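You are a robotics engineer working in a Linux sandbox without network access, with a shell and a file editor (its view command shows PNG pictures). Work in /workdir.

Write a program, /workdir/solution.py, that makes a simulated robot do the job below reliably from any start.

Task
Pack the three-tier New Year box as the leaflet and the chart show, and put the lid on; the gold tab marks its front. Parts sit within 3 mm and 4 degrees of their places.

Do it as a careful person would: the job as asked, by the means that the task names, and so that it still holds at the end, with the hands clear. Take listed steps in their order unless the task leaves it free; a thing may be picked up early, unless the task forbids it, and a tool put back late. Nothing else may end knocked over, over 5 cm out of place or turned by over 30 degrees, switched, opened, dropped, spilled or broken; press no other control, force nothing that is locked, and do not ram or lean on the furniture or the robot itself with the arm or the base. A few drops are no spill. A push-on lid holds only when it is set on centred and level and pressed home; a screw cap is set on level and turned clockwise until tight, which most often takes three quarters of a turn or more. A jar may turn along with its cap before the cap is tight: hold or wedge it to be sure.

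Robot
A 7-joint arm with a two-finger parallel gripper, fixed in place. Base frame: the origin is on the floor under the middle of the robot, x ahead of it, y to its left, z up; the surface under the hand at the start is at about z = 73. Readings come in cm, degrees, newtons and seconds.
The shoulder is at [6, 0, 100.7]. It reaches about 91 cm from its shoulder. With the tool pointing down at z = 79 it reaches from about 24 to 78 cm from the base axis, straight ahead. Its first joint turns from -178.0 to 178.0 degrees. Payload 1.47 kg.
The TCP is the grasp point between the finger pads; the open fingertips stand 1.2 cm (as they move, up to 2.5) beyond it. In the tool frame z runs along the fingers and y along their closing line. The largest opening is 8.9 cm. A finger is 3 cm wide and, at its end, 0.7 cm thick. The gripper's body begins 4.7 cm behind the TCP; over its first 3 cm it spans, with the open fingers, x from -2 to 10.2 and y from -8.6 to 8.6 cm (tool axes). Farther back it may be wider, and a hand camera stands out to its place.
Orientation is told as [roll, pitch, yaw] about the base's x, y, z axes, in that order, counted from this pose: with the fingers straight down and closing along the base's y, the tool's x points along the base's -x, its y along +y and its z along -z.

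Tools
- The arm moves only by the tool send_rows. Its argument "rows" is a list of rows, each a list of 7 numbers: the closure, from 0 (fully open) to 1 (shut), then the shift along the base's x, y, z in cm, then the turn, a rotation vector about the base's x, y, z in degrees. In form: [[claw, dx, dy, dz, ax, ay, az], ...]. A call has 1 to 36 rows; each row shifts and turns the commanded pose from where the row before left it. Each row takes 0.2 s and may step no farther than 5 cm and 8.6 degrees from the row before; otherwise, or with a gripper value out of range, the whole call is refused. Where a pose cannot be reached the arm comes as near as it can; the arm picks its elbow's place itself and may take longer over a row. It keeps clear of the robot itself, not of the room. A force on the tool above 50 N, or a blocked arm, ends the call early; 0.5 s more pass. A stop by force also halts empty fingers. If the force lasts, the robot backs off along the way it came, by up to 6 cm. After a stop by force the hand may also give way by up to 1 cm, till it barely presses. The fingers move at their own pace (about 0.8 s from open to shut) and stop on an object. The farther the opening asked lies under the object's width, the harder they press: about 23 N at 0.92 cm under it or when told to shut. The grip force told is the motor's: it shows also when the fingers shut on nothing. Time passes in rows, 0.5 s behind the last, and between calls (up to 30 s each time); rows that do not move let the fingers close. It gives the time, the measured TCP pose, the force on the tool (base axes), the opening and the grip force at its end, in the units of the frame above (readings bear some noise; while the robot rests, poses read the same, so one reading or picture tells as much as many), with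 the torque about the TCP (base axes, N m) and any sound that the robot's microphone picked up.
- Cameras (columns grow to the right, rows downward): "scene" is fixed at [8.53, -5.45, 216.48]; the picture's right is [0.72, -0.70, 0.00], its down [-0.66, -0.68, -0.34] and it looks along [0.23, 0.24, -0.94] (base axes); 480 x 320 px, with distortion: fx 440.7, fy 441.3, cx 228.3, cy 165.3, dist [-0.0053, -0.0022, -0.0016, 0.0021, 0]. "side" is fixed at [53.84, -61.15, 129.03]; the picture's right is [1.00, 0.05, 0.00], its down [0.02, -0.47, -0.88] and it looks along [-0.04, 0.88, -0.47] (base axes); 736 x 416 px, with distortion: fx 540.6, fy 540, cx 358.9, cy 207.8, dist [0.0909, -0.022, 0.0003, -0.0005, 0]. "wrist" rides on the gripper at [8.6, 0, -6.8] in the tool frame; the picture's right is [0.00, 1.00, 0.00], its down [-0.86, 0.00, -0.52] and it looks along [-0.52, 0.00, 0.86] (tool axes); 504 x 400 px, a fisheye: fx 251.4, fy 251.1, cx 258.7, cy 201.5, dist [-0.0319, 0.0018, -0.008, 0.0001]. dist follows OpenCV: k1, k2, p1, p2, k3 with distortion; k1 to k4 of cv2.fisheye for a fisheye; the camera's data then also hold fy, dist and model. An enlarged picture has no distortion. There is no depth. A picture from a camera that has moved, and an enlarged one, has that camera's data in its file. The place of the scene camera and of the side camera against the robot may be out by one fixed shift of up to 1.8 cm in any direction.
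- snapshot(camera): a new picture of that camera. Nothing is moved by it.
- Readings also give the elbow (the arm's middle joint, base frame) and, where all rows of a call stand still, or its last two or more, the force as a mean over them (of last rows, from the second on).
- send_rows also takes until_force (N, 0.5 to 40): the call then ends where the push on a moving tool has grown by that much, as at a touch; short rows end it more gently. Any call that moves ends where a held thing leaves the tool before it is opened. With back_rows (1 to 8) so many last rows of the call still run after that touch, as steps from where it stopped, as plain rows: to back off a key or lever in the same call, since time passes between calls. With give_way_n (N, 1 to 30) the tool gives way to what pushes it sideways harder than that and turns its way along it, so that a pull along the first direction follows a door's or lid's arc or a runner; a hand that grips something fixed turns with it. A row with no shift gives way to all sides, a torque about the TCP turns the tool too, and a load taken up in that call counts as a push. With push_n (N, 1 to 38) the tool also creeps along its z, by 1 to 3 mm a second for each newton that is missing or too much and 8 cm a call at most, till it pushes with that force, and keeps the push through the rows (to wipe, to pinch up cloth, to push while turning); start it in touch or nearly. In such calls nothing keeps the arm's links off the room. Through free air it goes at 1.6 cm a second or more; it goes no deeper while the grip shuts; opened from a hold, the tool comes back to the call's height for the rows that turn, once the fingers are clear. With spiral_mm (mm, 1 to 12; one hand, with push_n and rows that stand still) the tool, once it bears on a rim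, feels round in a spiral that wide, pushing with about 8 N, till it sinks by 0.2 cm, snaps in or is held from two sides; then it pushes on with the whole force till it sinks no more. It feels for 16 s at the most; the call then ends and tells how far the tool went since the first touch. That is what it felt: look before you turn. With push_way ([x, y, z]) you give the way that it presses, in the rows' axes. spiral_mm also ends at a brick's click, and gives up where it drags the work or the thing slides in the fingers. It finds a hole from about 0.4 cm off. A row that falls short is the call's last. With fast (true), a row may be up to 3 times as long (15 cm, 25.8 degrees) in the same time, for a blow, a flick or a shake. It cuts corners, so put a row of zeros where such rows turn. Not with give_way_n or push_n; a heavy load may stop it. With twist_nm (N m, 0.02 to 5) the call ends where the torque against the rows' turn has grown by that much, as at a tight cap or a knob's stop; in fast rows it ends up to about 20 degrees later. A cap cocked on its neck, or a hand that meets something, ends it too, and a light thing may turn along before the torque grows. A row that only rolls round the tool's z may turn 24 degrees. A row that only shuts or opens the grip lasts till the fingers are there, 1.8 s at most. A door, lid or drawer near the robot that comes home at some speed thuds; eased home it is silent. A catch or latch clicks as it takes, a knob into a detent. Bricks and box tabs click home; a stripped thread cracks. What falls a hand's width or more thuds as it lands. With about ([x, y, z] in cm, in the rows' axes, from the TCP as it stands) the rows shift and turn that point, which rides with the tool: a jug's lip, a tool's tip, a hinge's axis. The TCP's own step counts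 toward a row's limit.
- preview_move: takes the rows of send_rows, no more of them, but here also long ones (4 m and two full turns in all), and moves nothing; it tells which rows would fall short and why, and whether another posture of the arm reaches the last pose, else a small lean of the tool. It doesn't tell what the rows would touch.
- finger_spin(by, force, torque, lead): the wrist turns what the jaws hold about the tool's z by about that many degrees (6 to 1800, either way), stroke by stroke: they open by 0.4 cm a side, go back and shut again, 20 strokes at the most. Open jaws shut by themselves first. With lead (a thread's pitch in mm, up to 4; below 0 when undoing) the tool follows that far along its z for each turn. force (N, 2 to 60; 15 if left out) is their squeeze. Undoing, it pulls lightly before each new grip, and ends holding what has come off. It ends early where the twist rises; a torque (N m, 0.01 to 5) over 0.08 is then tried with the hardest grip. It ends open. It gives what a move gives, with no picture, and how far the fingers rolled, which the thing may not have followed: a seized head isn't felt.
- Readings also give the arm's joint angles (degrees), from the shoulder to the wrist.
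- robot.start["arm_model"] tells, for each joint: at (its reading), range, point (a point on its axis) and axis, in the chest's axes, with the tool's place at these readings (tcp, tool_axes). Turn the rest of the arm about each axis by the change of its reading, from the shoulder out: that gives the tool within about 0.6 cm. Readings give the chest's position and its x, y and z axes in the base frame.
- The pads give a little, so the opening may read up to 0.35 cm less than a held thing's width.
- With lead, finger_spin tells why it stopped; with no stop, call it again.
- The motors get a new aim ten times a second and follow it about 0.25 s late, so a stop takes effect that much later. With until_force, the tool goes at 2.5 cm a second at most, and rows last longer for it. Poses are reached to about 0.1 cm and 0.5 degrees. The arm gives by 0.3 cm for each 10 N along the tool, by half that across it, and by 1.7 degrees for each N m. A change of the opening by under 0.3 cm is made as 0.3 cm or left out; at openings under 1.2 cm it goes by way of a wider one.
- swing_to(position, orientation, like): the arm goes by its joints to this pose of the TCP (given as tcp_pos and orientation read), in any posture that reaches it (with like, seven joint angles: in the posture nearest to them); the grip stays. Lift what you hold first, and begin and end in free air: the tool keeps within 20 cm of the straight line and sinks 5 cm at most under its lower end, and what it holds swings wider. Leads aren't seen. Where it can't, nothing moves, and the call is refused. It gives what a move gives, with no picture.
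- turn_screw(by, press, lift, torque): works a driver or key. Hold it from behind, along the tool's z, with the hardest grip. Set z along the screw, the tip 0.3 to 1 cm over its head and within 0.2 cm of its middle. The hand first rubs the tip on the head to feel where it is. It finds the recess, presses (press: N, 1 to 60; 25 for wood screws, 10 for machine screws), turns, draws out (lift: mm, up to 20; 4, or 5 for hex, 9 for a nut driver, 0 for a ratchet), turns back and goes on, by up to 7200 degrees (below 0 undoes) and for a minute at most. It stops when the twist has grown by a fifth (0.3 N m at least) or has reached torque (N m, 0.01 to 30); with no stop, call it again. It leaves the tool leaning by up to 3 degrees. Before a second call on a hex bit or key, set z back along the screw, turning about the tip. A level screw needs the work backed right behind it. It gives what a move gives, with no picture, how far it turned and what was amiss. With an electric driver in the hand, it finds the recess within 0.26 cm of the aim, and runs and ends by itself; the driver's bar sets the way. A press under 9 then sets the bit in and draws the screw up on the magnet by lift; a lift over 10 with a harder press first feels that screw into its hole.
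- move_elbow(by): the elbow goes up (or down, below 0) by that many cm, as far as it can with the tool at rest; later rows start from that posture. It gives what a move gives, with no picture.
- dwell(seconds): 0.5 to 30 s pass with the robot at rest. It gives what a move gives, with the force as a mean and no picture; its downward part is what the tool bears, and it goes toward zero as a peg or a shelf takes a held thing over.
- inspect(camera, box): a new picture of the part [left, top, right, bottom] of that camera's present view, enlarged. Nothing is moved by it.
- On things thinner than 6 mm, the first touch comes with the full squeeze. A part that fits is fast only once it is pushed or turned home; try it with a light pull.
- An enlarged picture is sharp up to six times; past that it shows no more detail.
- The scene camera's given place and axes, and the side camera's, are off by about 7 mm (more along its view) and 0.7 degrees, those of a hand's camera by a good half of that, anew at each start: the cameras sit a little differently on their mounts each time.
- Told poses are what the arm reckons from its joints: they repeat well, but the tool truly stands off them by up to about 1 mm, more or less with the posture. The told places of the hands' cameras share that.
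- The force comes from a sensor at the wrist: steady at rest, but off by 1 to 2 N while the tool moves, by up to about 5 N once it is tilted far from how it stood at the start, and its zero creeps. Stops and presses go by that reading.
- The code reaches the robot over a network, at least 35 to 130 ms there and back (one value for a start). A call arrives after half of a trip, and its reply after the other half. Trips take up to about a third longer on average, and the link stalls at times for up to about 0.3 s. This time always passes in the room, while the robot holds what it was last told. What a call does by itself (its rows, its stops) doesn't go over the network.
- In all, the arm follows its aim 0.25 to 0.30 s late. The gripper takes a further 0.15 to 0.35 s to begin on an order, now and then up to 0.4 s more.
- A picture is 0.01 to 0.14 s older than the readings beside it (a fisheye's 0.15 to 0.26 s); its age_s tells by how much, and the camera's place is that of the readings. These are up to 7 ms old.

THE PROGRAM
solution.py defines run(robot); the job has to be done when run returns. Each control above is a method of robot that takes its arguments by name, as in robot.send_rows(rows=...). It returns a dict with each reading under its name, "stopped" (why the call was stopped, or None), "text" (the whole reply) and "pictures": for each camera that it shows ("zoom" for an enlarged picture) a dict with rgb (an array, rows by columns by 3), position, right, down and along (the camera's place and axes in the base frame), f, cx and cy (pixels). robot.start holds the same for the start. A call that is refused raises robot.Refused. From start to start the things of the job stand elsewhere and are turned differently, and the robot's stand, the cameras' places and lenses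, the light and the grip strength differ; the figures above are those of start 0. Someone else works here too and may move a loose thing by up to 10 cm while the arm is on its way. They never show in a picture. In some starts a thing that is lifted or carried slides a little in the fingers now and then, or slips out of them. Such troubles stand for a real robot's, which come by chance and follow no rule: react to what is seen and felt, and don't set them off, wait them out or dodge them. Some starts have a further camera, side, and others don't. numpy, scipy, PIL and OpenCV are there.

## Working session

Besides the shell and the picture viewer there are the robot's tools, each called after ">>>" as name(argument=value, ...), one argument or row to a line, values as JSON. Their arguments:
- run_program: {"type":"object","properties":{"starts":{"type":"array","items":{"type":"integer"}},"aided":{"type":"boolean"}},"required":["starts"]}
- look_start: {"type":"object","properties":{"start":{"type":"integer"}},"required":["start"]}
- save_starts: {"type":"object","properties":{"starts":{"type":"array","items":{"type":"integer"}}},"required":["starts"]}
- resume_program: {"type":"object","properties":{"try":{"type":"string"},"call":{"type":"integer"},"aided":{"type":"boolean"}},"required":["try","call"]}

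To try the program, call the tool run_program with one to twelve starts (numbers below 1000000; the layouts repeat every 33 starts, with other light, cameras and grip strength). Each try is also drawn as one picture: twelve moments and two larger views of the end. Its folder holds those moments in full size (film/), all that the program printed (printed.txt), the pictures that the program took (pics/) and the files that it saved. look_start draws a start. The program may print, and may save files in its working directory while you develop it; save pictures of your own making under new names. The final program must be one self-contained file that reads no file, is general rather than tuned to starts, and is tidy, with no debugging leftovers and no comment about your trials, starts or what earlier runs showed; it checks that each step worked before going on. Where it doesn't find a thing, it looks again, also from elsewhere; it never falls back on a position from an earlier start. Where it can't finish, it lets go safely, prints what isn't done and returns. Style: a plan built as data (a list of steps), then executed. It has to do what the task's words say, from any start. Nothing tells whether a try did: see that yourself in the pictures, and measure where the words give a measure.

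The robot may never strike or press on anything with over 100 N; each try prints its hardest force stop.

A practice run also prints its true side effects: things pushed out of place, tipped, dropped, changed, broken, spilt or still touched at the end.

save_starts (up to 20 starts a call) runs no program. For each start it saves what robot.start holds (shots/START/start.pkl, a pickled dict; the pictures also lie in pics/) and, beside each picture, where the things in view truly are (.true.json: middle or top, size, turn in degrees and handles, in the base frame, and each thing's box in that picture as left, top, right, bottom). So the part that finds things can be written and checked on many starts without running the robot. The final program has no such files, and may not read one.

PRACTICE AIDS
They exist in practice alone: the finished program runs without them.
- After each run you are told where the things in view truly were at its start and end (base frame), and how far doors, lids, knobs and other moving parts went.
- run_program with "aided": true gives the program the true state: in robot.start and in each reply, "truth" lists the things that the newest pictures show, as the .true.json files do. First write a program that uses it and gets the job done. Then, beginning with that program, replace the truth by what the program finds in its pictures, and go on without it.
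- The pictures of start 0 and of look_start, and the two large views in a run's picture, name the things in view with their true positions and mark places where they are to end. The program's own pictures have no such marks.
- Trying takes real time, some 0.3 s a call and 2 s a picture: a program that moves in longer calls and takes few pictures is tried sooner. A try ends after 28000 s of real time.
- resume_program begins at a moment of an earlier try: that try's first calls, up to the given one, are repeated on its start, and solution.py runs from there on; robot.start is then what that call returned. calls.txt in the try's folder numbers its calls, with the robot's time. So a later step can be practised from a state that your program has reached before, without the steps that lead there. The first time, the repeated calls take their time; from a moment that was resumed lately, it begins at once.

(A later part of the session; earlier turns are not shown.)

```bash
cd /workdir; cat src/80_packer* src/90_plan*
```

```text
# ---------------------------------------------------------------- packing

MOVES = 12  # how many moves a part may need to get to its place


class Packer:
    """Carries out the steps of the plan."""

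    def __init__(self, robot):
        self.scene = Scene()
        self.hand = Hand(robot, self.scene)
        self.finder = Finder(self.hand)

    def find_parts(self):
        self.hand.square_up()
        self.finder.find_box()
        rack = Rack("rack")
        parts = [Tier("middle tier"), Tier("top tier"), Lid("lid"), rack, Tray("prawn tray")] + [Cup(food) for food in Cup.foods]
        self.scene.parts.update({part.name: part for part in parts})
        self.finder.find(parts)
        self.scene.parts.update({part.name: part for part in rack.dividers()})
        self.finder.remember(rack)
        self.scene.place_papers(yaw_of(rack.pose) + 90)

    def clear_round_box(self):
        """Brings out what would be out of the hand's reach beside the grown box."""
        for part in self.scene.loose():
            if part.perches and not self.scene.handy(part, part.pose):
                self.keep_trying(part, self.bring_out)

    def pack(self, name, x=0.0, y=0.0, yaw=0.0):
        part = self.scene.parts[name]
        part.places = [frame((x, y, part.seat), yaw=yaw + extra) for extra in range(0, 360, max(part.period, 90))]
        try:
            self.keep_trying(part, self.put_in)
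        except HemmedIn:
            if not self.scene.twins(part):
                raise
            self.scene.swap(part, self.scene.twins(part)[-1])
            return self.pack(name, x, y, yaw)
        self.scene.packed.append(part)

    def check_tier(self):
        """Checks that the food in the top tier still sits at its places, and puts right what doesn't."""
        packed = self.scene.packed
        for part in [part for part in packed if part.perches and part not in self.scene.covered()]:
            packed.remove(part)
            self.keep_trying(part, self.put_in)
            packed.append(part)

    def keep_trying(self, part, action):
        """Does something with a part; after a trouble it frees the hand, finds the part if it is lost, and starts anew."""
        troubles, lost_at = [], None
        while len(troubles) < 12 and all(troubles.count(trouble) < 4 for trouble in troubles):
            try:
                if troubles:
                    self.free_hand()
                if lost_at is not None:
                    self.find_again(part, lost_at, troubles.count(troubles[-1]) > 1)
                    lost_at = None
                return action(part)
            except (Missing, HemmedIn):
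                raise
            except Trouble as trouble:
                print(f"{part.name}: {trouble}")
                troubles.append(str(trouble))
                if isinstance(trouble, NotThere):
                    lost_at = part.middle
        raise Trouble(troubles[-1])

    def find_again(self, part, place, thoroughly):
        self.finder.find_near(part, place, thoroughly)
        part.sure = part.fairly_sure if apart(part.middle, place) < 1.0 else type(part).sure

    def free_hand(self):
        """Puts down what the hand holds, where it came from if it stood well there, and draws the hand up."""
        hand, part = self.hand, self.hand.held
        if not part:
            hand.let_go(hand.arm.gap + 0.6, self.scene.height() + 1.0)
        elif part.strayed or isinstance(part, Divider):
            self.set_down(self.next_stand(part, [(0, hand.grip, part.pose)])[2])
        else:
            self.set_down(part.stood)

    def examine(self, part):
        """Measures a small part's height and lean from two sides."""
        obstacles = self.scene.obstacles(part)
        ways = self.scene.ways_to_grip(part, part.grips, obstacles) or self.scene.ways_to_grip(part, part.rough_grips, obstacles)
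        if not ways:
            raise NotThere(f"there is no room to grip the {part.name}")
        _, grip, stance = ways[0]
        heading = heading_and_lean(stance @ grip.hand)[0]
        sides = [within_reach(hand_at(part.position + UP * up, heading + yaw), 0.9) for up in (12, 17, 22) for yaw in (90, -90)]
        side = min(sides, key=lambda hand: self.scene.cost(hand, grip.opening, obstacles) + 0.3 * hand[2, 3])
        self.hand.arm.set_opening(grip.opening)
        views = [self.hand.look(hand, part.hull(1.5)) for hand in (side, within_reach(shifted(stance @ grip.hand, UP * 7)))]
        pose, support = part.measure(views)
        if support < 0.8 * part.sure:
            raise NotThere(f"the {part.name} is not where it was")
        part.pose = levelled(pose, part.aslant)

    def set_down(self, pose):
        """Stands the held part at a place on the table or on the board."""
        hand, part = self.hand, self.hand.held
        goal = hand.holding(pose)
        hand.travel(within_reach(shifted(goal, UP * 5.5)))
        if not hand.settle(goal, 2.8):
            hand.lower(goal, 0.2, 3.0)
        if isinstance(part, Divider) and part.upright(pose):
            hand.press(1.5, 12.0)
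        hand.let_go(hand.grip.width + 1.2, part.hull()[:, 2].max() + 1.0)
        part.pose = part.stood = levelled(part.pose, part.rights)
        part.strayed |= isinstance(part, Divider)

    def leads_on(self, part, pose, better_rests, obstacles):
        """Whether a part set down at a pose is handy there, or can be taken on to a better rest."""
        pose = levelled(pose, part.rights)
        if part.upright(pose):
            return self.scene.handy(part, pose)
        grips = [grip for grip in part.rough_grips if any(can_rest(part, rest, grip) for rest in better_rests)]
        return bool(self.scene.ways_to_grip(part, grips, obstacles, pose))

    def next_stand(self, part, ways):
        """The one of some ways to grip a part, and the spare place, that bring it nearest to being handy."""
        scene, obstacles = self.scene, self.scene.obstacles(part)
        ways = sorted({id(way[1]): way for way in reversed(ways)}.values(), key=lambda way: way[0])
        for rank, rests in enumerate(part.rests):
            options = []
            for rest in rests:
                usable = [way for way in ways if can_rest(part, rest, way[1])][:6]
                for busy, place in self.finder.spare_places(part, rest) if usable else ():
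                    options.append(min(((cost + 30 * busy + scene.cost(place @ grip.hand, grip.opening, obstacles), grip, stance, place)
                                        for cost, grip, stance in usable), key=lambda option: option[0]))
            for cost, grip, stance, place in sorted(options, key=lambda option: option[0])[:60]:
                if cost < math.inf and self.leads_on(part, place, sum(part.rests[:rank], []), obstacles):
                    return grip, stance, place
        raise Trouble(f"there is no spare place for the {part.name}")

    def drag(self, part, way):
        if not way:
            raise HemmedIn(f"there is no room to grip the {part.name}")
        self.hand.drag(part, *way)

    def is_ready(self, part, box_height=None):
        """Whether a part can be gripped for packing as it stands."""
        if part.perches and not part.strayed:
            self.examine(part)
        ways = part.upright(part.pose) and self.scene.ways_to_grip(part, part.grips, self.scene.obstacles(part, box_height))
        return bool(ways) or not part.rough_grips

    def improve(self, part):
        """Takes a part that is far off, hemmed in, aslant or fallen over one move toward standing upright at a spare place."""
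        scene, cell = self.scene, self.scene.cell_of(part)
        ways = scene.ways_to_grip(part, part.rough_grips, scene.obstacles(part)) or cell is not None and scene.ways_out_of(cell, part)
        if ways:
            grip, part.pose, place = self.next_stand(part, ways)
            self.hand.take(part, grip)
            self.set_down(place)
        elif scene.twins(part) and scene.parts["rack"].distance_to(part.middle) == 0:
            raise HemmedIn(f"the {part.name} lies between its neighbours")
        else:
            self.drag(part, scene.way_to_drag(part) if cell is None else scene.way_to_nudge(part, scene.centred(part, cell)))
        if part.strayed or not ways:
            self.finder.confirm(part)

    def bring_out(self, part):
        for _ in range(MOVES):
            if self.is_ready(part, FULL_HEIGHT):
                return
            self.improve(part)
        raise Trouble(f"the {part.name} does not stand up")

    def put_in(self, part):
        """Brings a part to its place in the top tier, from wherever it lies, and checks that it sits there."""
        for _ in range(MOVES):
            place = self.scene.place_taken(part)
            if place is not None:
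                if self.sits_right(part, place):
                    return
                if not part.perches:
                    raise NotThere(f"the {part.name} does not sit right")
                self.drag(part, self.scene.way_to_nudge(part, part.turned_like(self.scene.top_tier.pose @ place)))
            elif self.is_ready(part):
                self.carry_in(part)
            else:
                self.improve(part)
        raise Trouble(f"the {part.name} does not come to its place")

    def carry_in(self, part):
        scene, tier = self.scene, self.scene.top_tier
        options = []
        for cost, grip, stance in scene.ways_to_grip(part, part.grips, scene.obstacles(part))[:12]:
            hands = [(tier.pose @ place @ part.slant @ grip.hand, place) for place in part.places]
            options += [(cost + scene.cost(hand, part.parting, NOTHING), grip, stance, place) for hand, place in hands]
        cost, grip, stance, place = min(options, key=lambda option: option[0], default=(math.inf,) * 4)
        if cost == math.inf:
            raise NotThere(f"there is no way to grip the {part.name}")
        part.pose = stance
        self.hand.take(part, grip)
        self.insert(part, place)
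        part.pose = part.stood = tier.pose @ place
        part.strayed = False

    def goal(self, place):
        """The hand pose in which the held part is at its place."""
        return self.hand.holding(self.scene.top_tier.pose @ place @ self.hand.held.slant)

    def hovering(self, place):
        goal = self.goal(place)
        return shifted(goal, UP * (self.scene.top_tier.position[2] + self.hand.headroom - self.hand.body(goal)[:, 2].min()))

    def see_box(self, view):
        """Measures the top tier anew. Tells whether it is about where it was."""
        tier = self.scene.top_tier
        level = BottomTier.level + Tier.seat * (sum(isinstance(part, Tier) for part in self.scene.packed) - 1)
        guess = frame((*tier.position[:2], level), yaw=yaw_of(tier.pose))
        pose, support = best_of(fit(tier, [view], guess, (0.4, 0.4, 0, 0, 0, 2), (reach, reach / 2, 0.15, 0.08)) for reach in (0.25, 0.6))
        if support > 0.5:
            self.scene.move_box(pose)
        return support > 0.5

    def aim(self, part, place):
        """Hovers over the box and measures it and the held part in one picture."""
        for _ in range(3):
            view = self.hand.look(backed(self.hovering(place), part.aside))
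            if part.play:
                self.hand.see_held(view)
            if self.see_box(view.without(part.hull(0.15))):
                return
            self.seek_box()
        raise Trouble("the box does not show well")

    def seek_box(self):
        """Finds the box again after it has been shifted, looking past what the hand holds."""
        tier, hand, views = self.scene.top_tier, self.hand, []
        for roll in (-70, 70, 0):
            heading = azimuth(tier.position) - roll
            view = hand.glance(within_reach(hand_at(tier.position + UP * 16, heading)))
            views.append(view.without(hand.held.hull(0.3)) if hand.held else view)
        guess = tier.matched(views, tier.pose, 12, range(-42, 43, 3))[1]
        pose, support = fit(tier, views, guess, (0.6, 0.6, 0, 0, 0, 4))
        if support < 0.5:
            raise Trouble("the box is not where it was")
        self.scene.move_box(pose)

    def lead_in(self, divider, place):
        """A divider fits so closely that one end goes in first and feels for the wall. Tells whether it got past the rim."""
        hand = self.hand

        def tipped(x, up=4.15, pitch=7):
            return self.goal(place @ divider.tipped(x, up, pitch))

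        hand.slide(tipped(-0.35, 6.1), 1.0)
        if not hand.feel(tipped(-0.35), 0.2) or hand.feel(tipped(0.45), 0.04):
            return False
        hand.in_hand = hand.in_hand @ frame((self.ahead(hand.pose, tipped(0.0), place), 0, 0))
        return hand.feel(tipped(0.04, pitch=0), 0.15, 6.0)

    def ahead(self, hand, other, place):
        """How far one hand pose lies behind another, along the x axis of a place."""
        return (other[:3, 3] - hand[:3, 3]) @ (self.scene.top_tier.pose @ place)[:3, 0]

    def insert(self, part, place):
        hand = self.hand
        for _ in range(2):
            self.aim(part, place)
            led_in = self.lead_in(part, place) if isinstance(part, Divider) else hand.follow(hand.arm.line(self.hovering(place), 1.0))
            if led_in and hand.settle(self.goal(place), part.leeway, part.friction):
                break
            hand.headroom += 1.2  # it may hang lower than it seems
            hand.slide(raised(hand.pose, self.hovering(place)[2, 3]), 0.5)
        else:
            raise Trouble(f"the {part.name} does not go in")
        if part.press:
            hand.press(0.8, part.press)
        hand.let_go(part.parting, max(self.scene.top_tier.position[2], part.hull()[:, 2].max()) + 1.0)

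    def sits_right(self, part, place):
        """Checks by eye, from up to three sides, whether a part sits at its place. Raises NotThere if it isn't seen."""
        hand, tier, sightings = self.hand, self.scene.top_tier, []
        height, expected = max(tier.position[2], part.position[2]) + 9, part.pose
        for heading in azimuth(part.position) + np.array([0, -60, 60]):
            view = hand.glance(within_reach(hand_at((*(expected[:3, 3] - 3 * toward(heading))[:2], height), heading)))
            part.pose = expected
            if not part.aside:
                self.see_box(view)
                view = hand.camera.picture(part.hull(1.2))
            pose, support = part.refine(view)
            off = np.linalg.inv(tier.pose @ place) @ pose
            sightings.append((support, pose))
            if support > 0.8 * part.sure and part.fits(off):
                part.pose = turned(pose, -yaw_of(place)) if isinstance(part, Tier) else pose
                return True
        support, part.pose = max(sightings, key=lambda sighting: sighting[0])
        if support < 0.8 * part.sure:
            raise NotThere(f"the {part.name} is not at its place")
        return False
# ---------------------------------------------------------------- the plan

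# Places are in the box as seen from the gold tab: x to the right, y to the back.
LEFT, RIGHT, FRONT, BACK = -CELL, CELL, -CELL, CELL
DIAGONAL = 45

PLAN = [
    ("find the parts", Packer.find_parts, ()),
    ("bottom tier: divider from left to right", Packer.pack, ("first lower divider", 0, 0, 0)),
    ("bottom tier: divider from front to back", Packer.pack, ("first crossing divider", 0, 0, 90)),
    ("bottom tier: taro", Packer.pack, ("taro", LEFT, BACK, DIAGONAL)),
    ("bottom tier: carrot", Packer.pack, ("carrot", RIGHT, BACK, DIAGONAL)),
    ("bottom tier: lotus root", Packer.pack, ("lotus root", LEFT, FRONT, DIAGONAL)),
    ("bottom tier: kelp roll", Packer.pack, ("kelp roll", RIGHT, FRONT, DIAGONAL)),
    ("bottom tier: check", Packer.check_tier, ()),
    ("make room round the box", Packer.clear_round_box, ()),
    ("middle tier on", Packer.pack, ("middle tier",)),
    ("middle tier: divider from left to right", Packer.pack, ("second lower divider", 0, 0, 0)),
    ("middle tier: divider from front to back", Packer.pack, ("second crossing divider", 0, 0, 90)),
    ("middle tier: black beans", Packer.pack, ("black bean", LEFT, BACK, DIAGONAL)),
    ("middle tier: chestnuts", Packer.pack, ("chestnut", RIGHT, BACK, DIAGONAL)),
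    ("middle tier: green beans", Packer.pack, ("green bean", LEFT, FRONT, DIAGONAL)),
    ("middle tier: salmon roe", Packer.pack, ("salmon roe", RIGHT, FRONT, DIAGONAL)),
    ("middle tier: check", Packer.check_tier, ()),
    ("top tier on", Packer.pack, ("top tier",)),
    ("top tier: divider from left to right", Packer.pack, ("third lower divider", 0, 0, 0)),
    ("top tier: short divider in the front half", Packer.pack, ("short divider", 0, -3.2, -90)),
    ("top tier: prawns", Packer.pack, ("prawn tray", 0, BACK, 0)),
    ("top tier: fish cake", Packer.pack, ("fish cake", LEFT, FRONT, DIAGONAL)),
    ("top tier: egg roll", Packer.pack, ("egg roll", RIGHT, FRONT, DIAGONAL)),
    ("top tier: check", Packer.check_tier, ()),
    ("lid on", Packer.pack, ("lid",)),
]


def run(robot):
    packer = Packer(robot)
    for index, (title, action, details) in enumerate(PLAN):
        try:
            action(packer, *details)
        except Trouble as trouble:
            print(f"Stopped: {trouble}. Not done: " + "; ".join(title for title, _, _ in PLAN[index:]))
            break
        print("done:", title)
    try:
        packer.free_hand()
    except Trouble:
        packer.hand.give_up()
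```

```bash
cd /workdir; cat src/60_hand.py src/70_finder.py
```

```text
# ---------------------------------------------------------------- moving about

CUP_TOP = TABLE + 4.7


def hump(heights, slope=3.5):
    """Heights along a way, no lower than the given ones or their neighbours, that rise once and fall once."""
    heights = ndimage.maximum_filter1d(heights, 3)
    heights = np.minimum(np.maximum.accumulate(heights), np.maximum.accumulate(heights[::-1])[::-1])
    steps = np.arange(len(heights))
    return (heights - slope * np.abs(steps - steps[:, None])).max(1)


class Hand:
    """Takes the hand, and what it holds, about the scene."""

    def __init__(self, robot, scene):
        self.robot, self.scene = robot, scene
        self.arm = Arm(robot)
        self.camera = Camera(robot, self.arm)
        self.held = self.in_hand = self.grip = self.headroom = None

    @property
    def pose(self):
        return self.arm.pose

    def body(self, hand):
        """The corners of the hand and of what it holds, at a hand pose."""
        points = hand_corners(hand, self.arm.gap)
        return np.r_[points, self.held.hull(pose=hand @ self.in_hand)] if self.held else points

    def follow(self, poses, **options):
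        """Goes through the poses and keeps track of the held part. Tells whether it got through."""
        through = self.arm.follow(poses, **options)
        if self.held:
            part, before = self.held, self.held.position
            part.pose = self.pose @ self.in_hand
            if abs(self.arm.gap - self.grip.width) > 0.25:
                back = before - part.position
                self.held, part.pose = None, shifted(part.pose, back * 4 / max(4, np.linalg.norm(back)))
                raise Dropped(f"the {part.name} slipped out of the fingers")
        return through

    def go(self, poses):
        """Like follow, where nothing should be in the way. If something is, a load goes higher and elsewhere next time."""
        if not self.follow(poses):
            if self.held:
                self.headroom += 2.0
                self.scene.blocked.append(poses[-1])
            raise Stuck("the arm did not get to its goal")

    def slide(self, goal, pace=1.5):
        self.go(self.arm.line(goal, pace))

    def rise(self, by, pace=1.0, way=UP):
        self.follow(self.arm.line(within_reach(shifted(self.pose, way * by)), pace))

    def height_over(self, goal, way=UP):
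        return (self.pose[:3, 3] - goal[:3, 3]) @ way

    def lower(self, goal, pace, force, way=UP):
        """Comes straight down on a goal until it is there or feels something. Tells how high over it it stopped."""
        start = shifted(goal, way * max(0.0, self.height_over(goal, way)))
        self.follow([start] + self.arm.line(goal, pace, start), until_force=force)
        return self.height_over(goal, way)

    def press(self, depth, force):
        """Pushes down with a force, by some depth at the most."""
        self.lower(shifted(self.pose, -UP * depth), 0.1, force)

    def feel(self, goal, pace, force=2.5):
        """Goes gently to a goal. Tells whether it felt nothing on the way."""
        return self.follow(self.arm.line(goal, pace), until_force=force)

    def settle(self, goal, leeway, friction=0.0):
        """Lowers the held part to a goal, tapping round it if it stops short. Tells whether it got there."""
        for tap in range(7):
            aim = shifted(goal, toward(137.5 * tap) * 0.045 * math.sqrt(tap) - UP * 0.5)
            height = self.lower(aim, self.held.pace, 3.0) - 0.5
            if height > leeway and friction:
                height = self.lower(aim, self.held.pace, friction) - 0.5
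            if height < leeway:
                return True
            self.rise(0.5, 0.5)
        return False

    def safe_heights(self, poses):
        """The height at which the hand passes over everything, for each of some poses. A load is carried low."""
        points = skin(hand_blocks(self.arm.gap), 2.0)
        if self.held:
            points = np.r_[points, carry(self.in_hand, skin(self.held.blocks, 2.0))]
        floor, headroom = (CUP_TOP, self.headroom) if self.held else (self.scene.height() + 1.3, 1.2)
        depths = self.scene.depth(np.array([carry(pose, points) for pose in poses]), self.held, floor)
        return np.array([pose[2, 3] for pose in poses]) + depths.max(1) + headroom

    def travel(self, goal):
        """Up, across and down to a hand pose."""
        if apart(goal[:3, 3], self.pose[:3, 3]) < 1.0 and angle_between(goal, self.pose) < 3:
            return self.slide(goal)
        if not self.held and abs(self.arm.joints[2]) > 45:
            self.square_up()
        path = [self.pose] + self.arm.arc(goal, 3.0 if self.held else 4.0)
        if self.held:
            path = [shifted(pose, UP * (min(self.pose[2, 3], goal[2, 3]) - pose[2, 3])) for pose in path]
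        heights = hump(self.safe_heights(path))
        heights[[0, -1]] = np.maximum(heights[[0, -1]], (self.pose[2, 3], goal[2, 3]))
        path = [self.off_papers(within_reach(raised(pose, height))) for pose, height in zip(path, heights)]
        self.go(self.arm.line(path[0], 2.0) + path[1:] + self.arm.line(goal, 2.0, path[-1]))

    def off_papers(self, hand):
        depth = self.scene.in_papers(self.body(hand))
        return shifted(hand, -self.scene.papers[0][0] * (1, 1, 0) * depth) if depth else hand

    def square_up(self):
        """Gives the arm its usual posture. A swing may dip, so the hand first rises well clear; outward too, if it has to."""
        for out in (0, 4, 8):
            clear = shifted(raised(self.pose, self.safe_heights([self.pose])[0] + 4), toward(azimuth(self.pose[:3, 3])) * out)
            if self.follow(self.arm.line(within_reach(clear), 2.0)):
                with contextlib.suppress(self.robot.Refused):
                    self.arm.square_up()
                return

    def go_to(self, pose):
        """Like travel; an empty hand that gets stuck tries once more, from the arm's usual posture."""
        try:
            self.travel(pose)
        except Stuck:
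            if self.held:
                raise
            self.square_up()
            self.travel(pose)

    def look(self, pose, points=None):
        """A picture from a hand pose, enlarged round the points if there are any."""
        self.go_to(pose)
        return self.camera.picture(points)

    def glance(self, pose, points=None):
        """Like look, from as near to the pose as the arm gets."""
        with contextlib.suppress(Stuck):
            self.go_to(pose)
        return self.camera.picture(points)

    def take(self, part, grip):
        """Picks a part up, after a last look from straight over the grip."""
        self.arm.set_opening(grip.opening)
        lookout = self.scene.lookout(part, part.pose @ grip.hand, grip.opening)
        pose, support = part.refine(self.look(lookout, part.hull(1.2)))
        if support < part.sure:
            raise NotThere(f"the {part.name} is not where it was")
        part.pose = part.stood = pose
        goal = pose @ grip.hand
        way = way_out(goal)
        start = shifted(goal, way * self.height_over(goal, way))
        if apart(start[:3, 3], self.pose[:3, 3]) > 0.5:
            self.slide(within_reach(start))
        if self.lower(goal, 0.35, 4.0, way) > 0.5:
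            self.scene.blocked.append(goal)
            raise Trouble(f"the fingers met something beside the {part.name}")
        if grip.gropes:
            self.lower(shifted(goal, -way * 1.2), 0.08, 3.0, way)
            self.rise(0.2, 0.1)
        self.arm.move_fingers(grip.width - 0.7)
        if abs(self.arm.gap - grip.width) > 0.25:
            self.scene.blocked.append(goal)
            raise NotThere(f"the fingers did not get hold of the {part.name}")
        self.held, self.grip, self.in_hand, self.headroom = part, grip, np.linalg.inv(self.pose) @ pose, part.headroom
        self.in_hand[1, 3] -= (self.in_hand @ grip.hand)[1, 3]
        self.rise(4.5, 0.75, way)

    def drag(self, part, touch, goal):
        """Slides a part to a goal under the shut fingertips."""
        self.arm.set_opening(0.0)
        self.travel(within_reach(shifted(touch, UP * 4)))
        if self.lower(shifted(touch, UP), 0.3, 3.0) > 0.3 or self.lower(shifted(touch, -1.2 * UP), 0.07, 2.0) < 0.1:
            self.scene.blocked.append(touch)
            raise NotThere(f"the fingertips did not come down on the {part.name}")
        self.follow(self.arm.line(goal @ np.linalg.inv(part.pose) @ self.pose, 0.3), push_n=3.0)
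        part.pose = part.stood = goal
        self.rise(4.0)

    def holding(self, pose):
        """The hand pose that puts the held part at a pose."""
        return pose @ np.linalg.inv(self.in_hand)

    def see_held(self, view):
        """Measures how the held part sits in the fingers."""
        part = self.held
        pose, support = part.in_fingers(view)
        if support > 0.45:
            part.pose, self.in_hand = pose, np.linalg.inv(view.hand) @ pose

    def give_up(self):
        """Lowers what the hand holds until it rests on something, and lets go."""
        with contextlib.suppress(Trouble):
            if self.held:
                self.lower(shifted(self.pose, UP * (TABLE - self.held.hull()[:, 2].min())), 0.3, 3.0)
        self.let_go(self.arm.gap + 1.0, self.scene.height() + 1.0)

    def let_go(self, opening, height):
        """Opens and draws the fingertips up to a height."""
        self.held = None
        self.arm.move_fingers(opening)
        self.rise(max(1.0, height - self.body(self.pose)[:, 2].min()))
# ---------------------------------------------------------------- finding the parts


def nearest_views(views, place):
    return sorted(views, key=lambda view: apart(view.eye, place))[:3]


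class Finder:
    """Looks for the parts and enters them in the scene."""

    def __init__(self, hand):
        self.hand, self.scene = hand, hand.scene
        self.views, self.as_found, self.surveys = [], [], 0
        self.random = np.random.default_rng(0)

    def survey(self):
        """Pictures of the whole table, from other places each time."""
        shift = (0, 9, -7)[self.surveys % 3]
        places = [(angle, 63) for angle in np.linspace(-45, 90, 7)] + [(angle, 41) for angle in np.linspace(90, -45, 6)]
        self.views = [self.hand.glance(overlook(angle + shift, radius)) for angle, radius in places]
        self.surveys += 1
        return self.views

    def candidates(self, kind, views, count):
        """The likeliest poses of a kind of part, away from the parts that are known."""
        eyes = np.array([view.eye for view in views])
        middle = (eyes.min(0) + eyes.max(0)) / 2
        sheet = Sheet(frame((*middle[:2], kind.level)), np.ptp(eyes, axis=0).max() / 2 + 36, 0.25)
        allowed = np.any([sheet.distance_from(eye) < 32 for eye in eyes], axis=0)
        allowed &= (sheet.distance_from(SHOULDER) > 18) & ((sheet.points - SHOULDER) @ toward(15) > -8)
        breadth = np.abs(kind("").hull(pose=frame())[:, :2]).min()
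        for part in self.scene.others(None):
            allowed &= part.distance_to(sheet.points) > 0.7 * breadth
        layers = kind.layers(sheet.laid_out(views), sheet.cell)
        return [pose for _, pose in sheet.best_places(layers, kind.stencil, kind.yaws, allowed, count, 1.7 * breadth)]

    def checked(self, kind, guesses):
        """Those of the guesses that a close look bears out, each as a part with the picture of it."""
        for guess in guesses:
            part = kind("", guess)
            view = self.hand.glance(over(part.position), part.hull(1.5))
            part.pose, support = part.measure([view])
            if support >= kind.sure and all(other.distance_to(part.position) > 1 for other in self.scene.others(None)):
                yield part, view

    def find_box(self):
        """Finds the footed tier and its front, and calibrates the camera on it."""
        for _ in range(4):
            views, tiers = self.survey(), []
            for guess in self.candidates(Tier, views, 3):
                tiers.append(fit(Tier(""), nearest_views(views, guess[:3, 3]), shifted(guess, UP * 0.4),
                                 (1, 1, 1.5, 0, 0, 5), (1.0, 0.6, 0.3, 0.2)))
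            pose, _ = max(tiers, key=lambda tier: (tier[1] > 0.4, tier[0][2, 3]))
            box = BottomTier("bottom tier", frame((*pose[:2, 3], BottomTier.level), yaw=yaw_of(pose)))
            views = [self.hand.glance(pose, box.hull(1.5)) for pose in self.poses_round(box)]
            if calibrate(self.hand.camera, box, views) > 0.75 and box.face_front(views) > 0.3:
                self.scene.parts[box.name] = box
                self.scene.packed.append(box)
                return
            self.hand.camera.error = np.zeros(6)
        raise Missing("the bottom tier with its gold tab was not found")

    @staticmethod
    def poses_round(box):
        """For each side of the box, a hand pose over its middle and one that shows that side's foot."""
        angle, poses = azimuth(box.position), []
        for roll in sorted(wrap(angle - yaw_of(box.pose) - side) for side in (0, 90, 180, 270)):
            heading = angle - np.clip(roll, -135, 135)
            outside = box.position + toward(angle - roll) * 13.5 - toward(heading) * 8.65
            poses += [hand_at(box.position + UP * 7, heading), hand_at(outside + UP * 15, heading)]
        return [within_reach(pose) for pose in poses]

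    def find(self, parts, near=None):
        """Finds some parts, first round a place if one is given, then all over the table."""
        for part in parts:
            part.pose, part.strayed = None, False
        for attempt in range(4):
            views = self.survey() if attempt else self.views if near is None else [self.hand.glance(over(near))]
            for kind in (Tier, Lid, Rack, Tray, Cup):
                missing = [part for part in parts if type(part) is kind and part.pose is None]
                if missing and kind is Cup:
                    self.find_cups(missing, views)
                elif missing:
                    for part, (found, _) in zip(missing, self.checked(kind, self.candidates(kind, views, len(missing) + 2))):
                        part.pose = found.pose
            if near is None:
                self.scene.spread = np.concatenate([part.hull() for part in self.scene.others(None)])
            for part in parts:
                if part.pose is None and part.falls:
                    self.search(part, self.likely_places(part, views, near, attempt), TELLING if attempt else CLEAR)
            if all(part.pose is not None for part in parts):
                return
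        raise Missing("not found: " + ", ".join(part.name for part in parts if part.pose is None))

    def remember(self, rack):
        """Keeps the survey, less the rack. A divider looks like the table and the board, so only new edges tell of one."""
        self.as_found = [view.without(np.r_[rack.hull(), rack.hull() + 2.6 * UP]) for view in self.views]

    def still_stands(self, part):
        """Looks whether a divider stands upright where it last did. There only its top may show well."""
        if not isinstance(part, Divider) or not part.upright(part.stood):
            return False
        part.pose, views = part.stood, self.views_round(part.stood[:3, 3], part.half + 3)
        pose, support = part.measure(views)
        part.pose = part.right_way_round(pose, views) if part.strayed else pose
        return support > Divider.sure

    def find_near(self, part, place, thoroughly=False):
        if thoroughly or not self.still_stands(part):
            self.find([part], place)

    def confirm(self, part):
        """Measures a part that has just been set down or dragged. One that stands on end shows too little from above."""
        if np.ptp(part.hull()[:, 2]) < 7:
            self.find_near(part, part.middle)

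    def likely_places(self, part, views, near, attempt):
        """Where, and how far round, to search for a part that was not found standing upright."""
        if near is not None:
            yield near, 12
        if part.perches:
            places = [pose[:3, 3] for pose in self.candidates(type(part), views, 14)]
            places.sort(key=lambda place: max(4.0, -self.scene.table_under(place)))
            yield from ((place, 3) for place in places[:3 + attempt])
        if near is not None:
            places = [near + toward(angle + 20 * attempt) * (12 + 3 * attempt) for angle in range(0, 360, 60)]
            yield from ((place, 10) for place in places if self.scene.table_under(place) > -7)

    def search(self, part, places, best):
        """Searches round some places for a part in any attitude, until a match leaves no doubt. Takes the best, if it beats a score.

        A match counts for less where the fingers have failed."""
        for place, reach in places:
            score, pose = self.locate(part, place, reach)
            score *= 0.8 ** sum(distance_to(part.hull(pose=pose), hand[:3, 3]) < 2 for hand in self.scene.blocked)
            if score > best:
                best, part.pose, part.stood, part.strayed = score, pose, pose, True
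            if best > CLEAR:
                break

    def locate(self, part, place, reach):
        """The score and pose of a part's best match round a place; if it is any good, from a closer look."""
        size = np.linalg.norm(np.ptp(part.hull(pose=frame()), axis=0)) / 2
        seeds = [] if part.stood is None else jiggled(np.array([part.stood] * 2000), 0.3, 3, self.random)
        for _ in range(2):
            views = self.views_round(place, min(reach, 7) + size)
            poses = np.array([*self.scattered(part, place, reach), *seeds])
            pose, score = likeliest(part.shape(), poses, *self.evidence(part, place, views), self.random)
            if score < 0.75 * TELLING:
                return 0.0, pose
            place, reach, seeds = part.hull(pose=pose).mean(0), size / 2, jiggled(np.array([pose] * 2000), 0.2, 2, self.random)
        pose = part.sharpened(pose, views)
        return (0.0 if self.is_other_food(part, pose, views[1]) else score), pose

    def is_other_food(self, part, pose, view):
        """Whether a match for a cup is one that stands outside the box and plainly holds something else."""
        cup = Cup(part.name, pose)
        if not isinstance(part, Cup) or not cup.upright(pose) or self.scene.cell_of(cup) is not None:
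            return False
        unlike = cup.unlikeness(view)
        return unlike[cup.name] > min(unlike.values()) + 0.3

    def wood_tones(self, place):
        """The tones of the well-lit table round a place."""
        sheet = Sheet(frame((*place[:2], TABLE)), 30, 0.5)
        seen = tones(sheet.laid_out(nearest_views(self.views, place)))[self.scene.table_under(sheet.points) > -2]
        seen = seen[(seen[:, 1] < 0.5) & (seen[:, 2] > 0.15)]
        return np.median(seen[seen[:, 0] >= np.median(seen[:, 0])], axis=0)

    def evidence(self, part, place, views):
        """What some views of a place may show of a part, what the first survey showed there, and the relief there."""
        for other in self.scene.others(part):
            if other.falls == part.falls and other.rough_grips and other not in self.scene.covered():
                views = [view.without(other.hull(0.1 - 0.4 * other.perches)) for view in views]
        near = [other for other in self.scene.others(part) if other.distance_to(place) < 25]
        wood = self.wood_tones(place)
        earlier = nearest_views(self.as_found, place) if isinstance(part, Divider) else []
        return ([Evidence(view, place, wood, near) for view in views], [Evidence(view, place, wood, []) for view in earlier],
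                Relief(near, place))

    def scattered(self, part, place, reach):
        """Poses at random in which a part may have come to lie round a place, on the table or on other parts."""
        random, count = self.random, round(17000 * reach)
        poses = np.array([part.lying(fall) for fall in part.falls])[random.integers(len(part.falls), size=count)]
        leans = random.normal(0, 18, (count, 3)) * (random.random((count, 1)) < 0.6)
        poses[:, :3] = turn(leans) @ turn(UP * random.uniform(0, 360, (count, 1))) @ poses[:, :3]
        spots = place + random.normal(0, reach / 2, (count, 3))
        spots[:, 2] = TABLE
        ground = TABLE + self.scene.depth(spots, part, TABLE + 1, 5.0) * random.uniform(-0.3, 1, count).clip(0)
        spots[:, 2] = ground - (poses[:, 2, :3] @ part.hull(pose=frame()).T).min(1) - poses[:, 2, 3]
        poses[:, :3, 3] += spots
        return poses

    def views_round(self, place, reach):
        """Pictures of a place and of what is within reach of it, from three sides."""
        angle, radius = azimuth(place), apart(place, SHOULDER)
        points = [place + point for point in ring(reach, 0, 45)] + [(*place[:2], TABLE)]
        swing = math.degrees(12 / radius)
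        self.hand.arm.set_opening(WIDEST)
        return [self.hand.glance(overlook(angle + side * swing, radius + out), points) for side, out in ((-1, -2), (0, -15), (1, -2))]

    def find_cups(self, missing, views):
        """Looks at likely places until the missing cups are among those seen. Others seen there have been moved."""
        loose = [part for part in self.scene.loose() if isinstance(part, Cup)]
        poses, costs, pairs = [], [], []
        for cup, view in self.checked(Cup, self.candidates(Cup, views, len(missing) + 8)):
            if any(apart(cup.position, pose[:3, 3]) < 3 for pose in poses):
                continue
            unlike = cup.unlikeness(view)
            poses.append(cup.pose)
            costs.append([min(unlike[part.name], 1.0) for part in loose])
            pairs = [(loose[column], poses[row], costs[row][column]) for row, column in zip(*linear_sum_assignment(costs))]
            if all(any(part is found and cost < 0.55 for found, _, cost in pairs) for part in missing):
                break
        for part, pose, cost in pairs:
            if cost < (0.75 if part in missing else 0.4):
                part.pose = pose

    def spare_places(self, part, rest):
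        """Level, empty places for a part in some turn, each with how busy it looks.

        They are well within reach and among the other parts, so that they are on the table."""
        *half, height = part.hull(pose=part.lying(rest)).max(0)
        if height > 30 * min(half):
            return [(0.0, pose) for pose in self.scene.leaning_places(part, rest)]
        sheet = Sheet(frame((*SHOULDER[:2], TABLE + 0.5)), 72, 0.25)
        oblong, radius = max(half) > 3.5, sheet.distance_from(SHOULDER)
        allowed = (self.scene.table_under(sheet.points) > max(half) + 1) & (radius > 34) & (radius < 62)
        room = np.min([other.distance_to(sheet.points) for other in self.scene.others(part)], axis=0)
        busy = slopes(sheet.laid_out(self.views), sheet.cell, 0.3)[0] + 0.2 * (room < 1.5) + 50 * (room == 0)

        def footprint(x, y):
            beyond = np.hypot(np.maximum(abs(x) - half[0], 0), np.maximum(abs(y) - half[1], 0)) if oblong else np.hypot(x, y) - 2.5
            return [-mean_over(beyond < 1.5)]

        places = sheet.best_places([busy], footprint, range(0, 180, 15) if oblong else (0,), allowed, 20, 4.0)
        return [(-score, turned(shifted(pose, -0.5 * UP), yaw) @ part.lying(rest))
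                for score, pose in places if score > -0.5 for yaw in range(0, 360, 180 if oblong else 30)]
```

```bash
cd /workdir; tail -75 runs/043_start147/calls.txt | cut -c1-220; ls runs/043_start147/pics | tail -50 | tr '\n' ' '
```

```text
952 2071.1 s inspect
953 2074.2 s send_rows
954 2074.2 s inspect
955 2077.4 s send_rows
956 2077.5 s inspect
957 2080.6 s send_rows
958 2080.6 s inspect
959 2083.8 s send_rows
960 2083.8 s inspect
961 2085.8 s send_rows
962 2085.9 s inspect
963 2088.1 s send_rows
964 2088.1 s inspect
965 2090.2 s send_rows
966 2090.2 s inspect
967 2092.2 s send_rows
968 2092.4 s inspect
969 2111.6 s send_rows
970 2111.6 s inspect
971 2113.6 s send_rows
972 2113.7 s inspect
973 2115.7 s send_rows
974 2115.8 s inspect
975 2138.8 s send_rows
976 2138.9 s inspect
977 2140.1 s send_rows
978 2143.3 s send_rows
979 2147.2 s send_rows
980 2147.2 s snapshot
981 2148.4 s send_rows
982 2148.4 s inspect
983 2150.9 s send_rows
984 2150.9 s inspect
985 2154.0 s send_rows
986 2154.0 s inspect
987 2156.4 s send_rows
988 2156.5 s inspect
989 2160.1 s send_rows
990 2160.2 s inspect
991 2163.0 s send_rows
992 2163.0 s inspect
993 2164.8 s send_rows
994 2164.9 s inspect
995 2168.3 s send_rows
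996 2168.4 s inspect
997 2171.2 s send_rows
998 2171.3 s inspect
999 2175.9 s send_rows
1000 2175.9 s inspect
1001 2181.9 s send_rows
1002 2182.1 s inspect
1003 2183.9 s send_rows
1004 2186.7 s send_rows
1005 2189.3 s send_rows
1006 2189.4 s snapshot
1007 2190.6 s send_rows
1008 2190.6 s inspect
1009 2193.0 s send_rows
1010 2193.1 s inspect
1011 2195.7 s send_rows
1012 2195.8 s inspect
1013 2198.2 s send_rows
1014 2198.2 s inspect
1015 2200.7 s send_rows
1016 2200.7 s inspect
1017 2203.6 s send_rows
1018 2203.7 s inspect
1019 2205.7 s send_rows
1020 2205.7 s inspect
1021 2210.9 s send_rows
1022 2210.9 s inspect
1023 2216.8 s send_rows
1024 2216.8 s inspect
1025 2218.7 s send_rows
1026 2221.5 s send_rows
939_zoom.json 939_zoom.png 941_zoom.json 941_zoom.png 943_zoom.json 943_zoom.png 945_zoom.json 945_zoom.png 947_zoom.json 947_zoom.png 949_zoom.json 949_zoom.png 951_zoom.json 951_zoom.png 954_zoom.json 954_zoom.png 966_wrist.json 966_wrist.png 968_zoom.json 968_zoom.png 970_zoom.json 970_zoom.png 972_zoom.json 972_zoom.png 974_zoom.json 974_zoom.png 976_zoom.json 976_zoom.png 978_zoom.json 978_zoom.png 980_zoom.json 980_zoom.png 982_zoom.json 982_zoom.png 984_zoom.json 984_zoom.png 986_zoom.json 986_zoom.png 988_zoom.json 988_zoom.png 990_zoom.json 990_zoom.png 992_zoom.json 992_zoom.png 994_zoom.json 994_zoom.png 996_zoom.json 996_zoom.png 999_zoom.json 999_zoom.png 
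```

View /workdir/runs/043_start147/film.png

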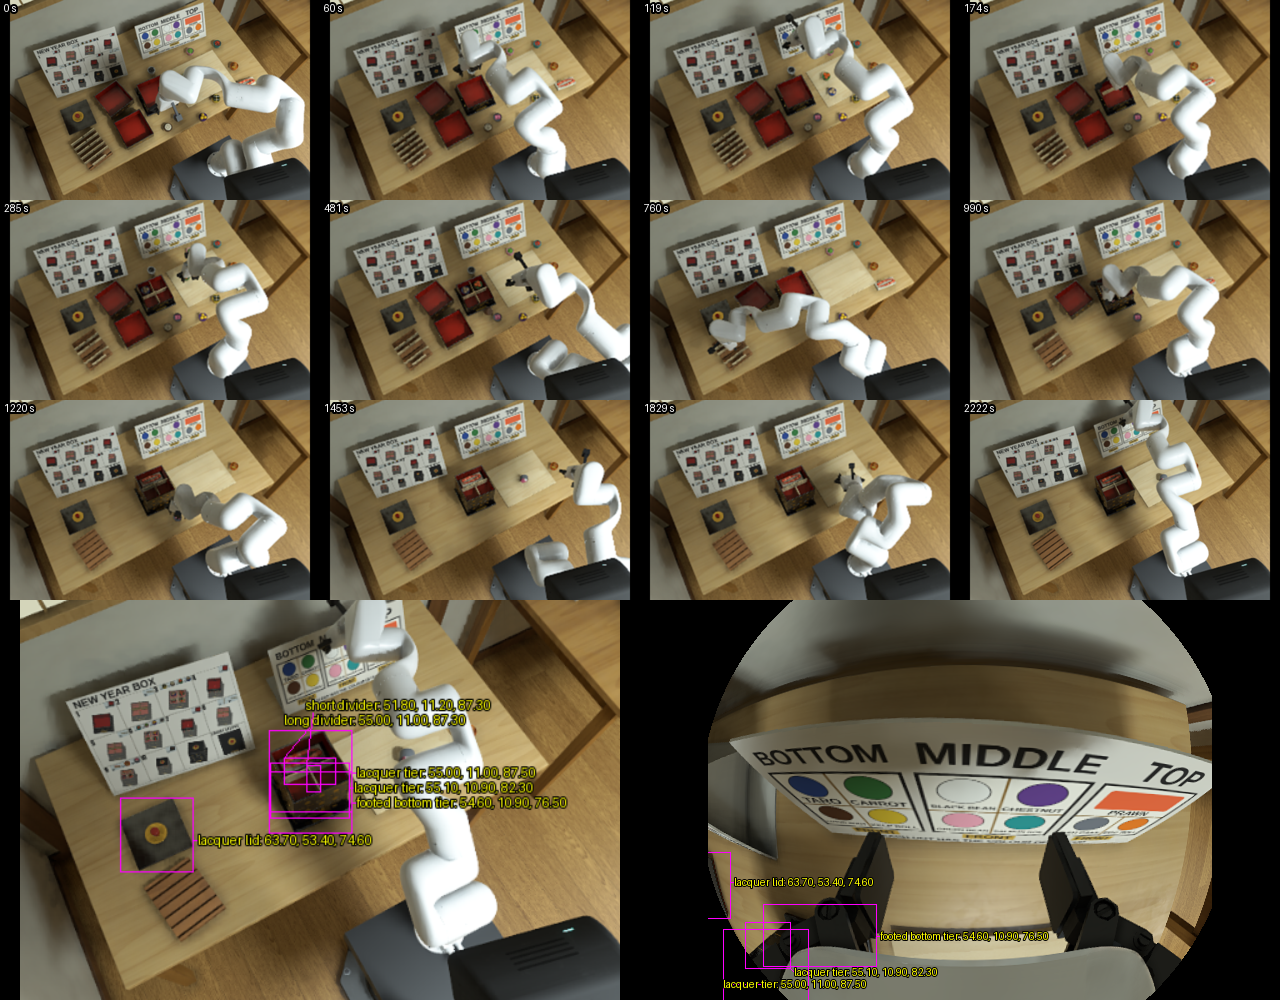

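```bash
cd /workdir; cat dev/show.py; awk '$2>1190 && $2<1700' runs/043_start147/calls.txt | awk '{printf "%s:%s:%s ", $1,$2,substr($4,1,4)}'; echo; ls runs/043_start147/pics | grep png | awk -F_ '$1>640' | sort -n | tr '\n' ' '
```

```text
import sys; from data import *; from mont import montage
run=glob.glob(f'/workdir/runs/{sys.argv[1]}*')[0]; L=load(run); cols=int(sys.argv[2]); w=int(sys.argv[3])
ks=[]
for a in sys.argv[4:]:
    if '-' in a: lo,hi=map(int,a.split('-')); ks+=list(range(lo,min(hi+1,len(L))))
    else: ks.append(int(a))
ks=[k for k in ks if L[k][0] in('snapshot','inspect')]
montage([list(L[k][2]['pictures'].values())[0]['file'] for k in ks],'/workdir/view/m.png',cols,w,ks)
587:1190.7:send 588:1190.7:snap 589:1191.8:send 590:1198.9:send 591:1200.3:send 592:1201.9:send 593:1205.2:send 594:1205.2:snap 595:1205.3:insp 596:1208.5:send 597:1208.5:insp 598:1213.8:send 599:1213.8:insp 600:1218.5:send 601:1218.6:insp 602:1220.0:send 603:1224.0:send 604:1226.1:send 605:1228.2:send 606:1229.5:send 607:1232.9:send 608:1236.3:send 609:1236.3:snap 610:1238.2:send 611:1238.2:insp 612:1240.3:send 613:1240.4:insp 614:1243.0:send 615:1243.0:insp 616:1245.7:send 617:1245.7:insp 618:1249.6:send 619:1249.7:insp 620:1254.5:send 621:1254.5:insp 622:1258.0:send 623:1258.0:insp 624:1261.9:send 625:1261.9:insp 626:1264.4:send 627:1264.4:insp 628:1267.6:send 629:1267.7:insp 630:1269.7:send 631:1269.7:insp 632:1271.8:send 633:1271.8:insp 634:1293.4:send 635:1293.4:insp 636:1295.2:send 637:1295.3:insp 638:1297.1:send 639:1297.2:insp 640:1320.6:send 641:1320.6:insp 642:1321.9:send 643:1325.1:send 644:1328.9:send 645:1328.9:snap 646:1330.1:send 647:1330.2:insp 648:1333.2:send 649:1333.2:insp 650:1335.9:send 651:1335.9:insp 652:1338.8:send 653:1338.8:insp 654:1342.7:send 655:1342.7:insp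 656:1346.8:send 657:1346.8:insp 658:1348.9:send 659:1348.9:insp 660:1351.4:send 661:1351.4:insp 662:1353.4:send 663:1353.5:insp 664:1355.7:send 665:1355.8:insp 666:1357.6:send 667:1357.6:insp 668:1359.5:send 669:1359.5:insp 670:1380.0:send 671:1380.0:insp 672:1381.8:send 673:1381.9:insp 674:1383.7:send 675:1383.8:insp 676:1407.1:send 677:1407.1:insp 678:1408.6:send 679:1412.6:send 680:1414.5:send 681:1416.5:send 682:1421.8:send 683:1427.8:send 684:1429.0:send 685:1430.8:send 686:1434.9:send 687:1434.9:snap 688:1436.2:send 689:1436.2:insp 690:1438.6:send 691:1438.7:insp 692:1441.3:send 693:1441.3:insp 694:1443.4:send 695:1443.4:insp 696:1446.5:send 697:1446.5:insp 698:1449.3:send 699:1449.4:insp 700:1453.2:send 701:1453.2:insp 702:1456.5:send 703:1456.5:insp 704:1460.4:send 705:1460.4:insp 706:1463.6:send 707:1463.7:insp 708:1465.7:send 709:1465.8:insp 710:1467.8:send 711:1467.8:insp 712:1489.6:send 713:1489.7:insp 714:1491.7:send 715:1491.7:insp 716:1493.8:send 717:1493.8:insp 718:1512.2:send 719:1512.3:insp 720:1513.7:send 721:1517.7:send 722:1519.7:send 723:1521.7:send 724:1525.3:send 725:1531.2:send 726:1532.4:send 727:1534.4:send 728:1537.1:send 729:1541.2:swin 730:1543.2:send 731:1543.2:snap 732:1544.4:send 733:1544.5:insp 734:1546.9:send 735:1547.0:insp 736:1549.4:send 737:1549.5:insp 738:1552.5:send 739:1552.6:insp 740:1556.2:send 741:1556.3:insp 742:1558.2:send 743:1558.2:insp 744:1561.3:send 745:1561.3:insp 746:1564.5:send 747:1564.6:insp 748:1568.4:send 749:1568.5:insp 750:1570.7:send 751:1570.8:insp 752:1572.8:send 753:1572.8:insp 754:1574.9:send 755:1574.9:insp 756:1595.3:send 757:1595.3:insp 758:1597.4:send 759:1597.4:insp 760:1599.4:send 761:1599.5:insp 762:1619.0:send 763:1619.0:insp 764:1622.9:send 765:1625.0:send 766:1627.0:send 767:1630.5:send 768:1636.4:send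 769:1637.4:send 770:1639.2:send 771:1641.8:send 772:1645.4:swin 773:1647.4:send 774:1647.5:snap 775:1648.7:send 776:1648.7:insp 777:1651.2:send 778:1651.2:insp 779:1653.8:send 780:1653.9:insp 781:1657.1:send 782:1657.2:insp 783:1660.0:send 784:1660.0:insp 785:1663.2:send 786:1663.3:insp 787:1666.3:send 788:1666.3:insp 789:1669.8:send 790:1669.8:insp 791:1672.8:send 792:1672.9:insp 793:1675.3:send 794:1675.4:insp 795:1677.4:send 796:1677.5:insp 797:1679.5:send 798:1679.5:insp 799:1699.2:send 800:1699.2:insp 
642_wrist.png 648_wrist.png 649_zoom.png 651_zoom.png 653_zoom.png 655_zoom.png 664_wrist.png 666_zoom.png 668_zoom.png 670_zoom.png 672_zoom.png 674_zoom.png 676_zoom.png 678_zoom.png 680_zoom.png 682_zoom.png 684_zoom.png 686_zoom.png 688_zoom.png 691_zoom.png 693_zoom.png 695_zoom.png 697_zoom.png 701_wrist.png 703_zoom.png 705_zoom.png 707_zoom.png 709_zoom.png 711_zoom.png 713_zoom.png 715_zoom.png 717_zoom.png 719_zoom.png 721_zoom.png 723_zoom.png 725_zoom.png 728_zoom.png 730_zoom.png 732_zoom.png 734_zoom.png 744_wrist.png 746_zoom.png 748_zoom.png 750_zoom.png 752_zoom.png 754_zoom.png 756_zoom.png 759_zoom.png 761_zoom.png 763_zoom.png 765_zoom.png 767_zoom.png 769_zoom.png 771_zoom.png 773_zoom.png 775_zoom.png 777_zoom.png 790_wrist.png 792_zoom.png 794_zoom.png 796_zoom.png 798_zoom.png 800_zoom.png 802_zoom.png 804_zoom.png 806_zoom.png 808_zoom.png 810_zoom.png 812_zoom.png 814_zoom.png 816_zoom.png 818_zoom.png 820_zoom.png 823_zoom.png 834_wrist.png 836_zoom.png 838_zoom.png 840_zoom.png 842_zoom.png 844_zoom.png 846_zoom.png 848_zoom.png 850_zoom.png 852_zoom.png 854_zoom.png 856_zoom.png 858_zoom.png 860_zoom.png 862_zoom.png 864_zoom.png 867_zoom.png 879_wrist.png 881_zoom.png 883_zoom.png 885_zoom.png 887_zoom.png 889_zoom.png 891_zoom.png 893_zoom.png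 895_zoom.png 897_zoom.png 899_zoom.png 901_zoom.png 903_zoom.png 905_zoom.png 907_zoom.png 909_zoom.png 912_zoom.png 921_wrist.png 923_zoom.png 925_zoom.png 927_zoom.png 929_zoom.png 931_zoom.png 933_zoom.png 935_zoom.png 937_zoom.png 939_zoom.png 941_zoom.png 943_zoom.png 945_zoom.png 947_zoom.png 949_zoom.png 951_zoom.png 954_zoom.png 966_wrist.png 968_zoom.png 970_zoom.png 972_zoom.png 974_zoom.png 976_zoom.png 978_zoom.png 980_zoom.png 982_zoom.png 984_zoom.png 986_zoom.png 988_zoom.png 990_zoom.png 992_zoom.png 994_zoom.png 996_zoom.png 999_zoom.png 1008_wrist.png 1010_zoom.png 1012_zoom.png 1014_zoom.png 1016_zoom.png 1018_zoom.png 1020_zoom.png 1022_zoom.png 1024_zoom.png 1026_zoom.png 1028_zoom.png 1030_zoom.png 1032_zoom.png 1034_zoom.png 1036_zoom.png 1038_zoom.png 1040_zoom.png 1045_wrist.png 1047_zoom.png 1049_zoom.png 1051_zoom.png 1053_zoom.png 1055_zoom.png 1057_zoom.png 1059_zoom.png 1061_zoom.png 1063_zoom.png 1065_zoom.png 1067_zoom.png 1071_wrist.png 1073_zoom.png 1075_zoom.png 1077_zoom.png 1079_zoom.png 1081_zoom.png 1083_zoom.png 1085_zoom.png 1087_zoom.png 1089_zoom.png 
```

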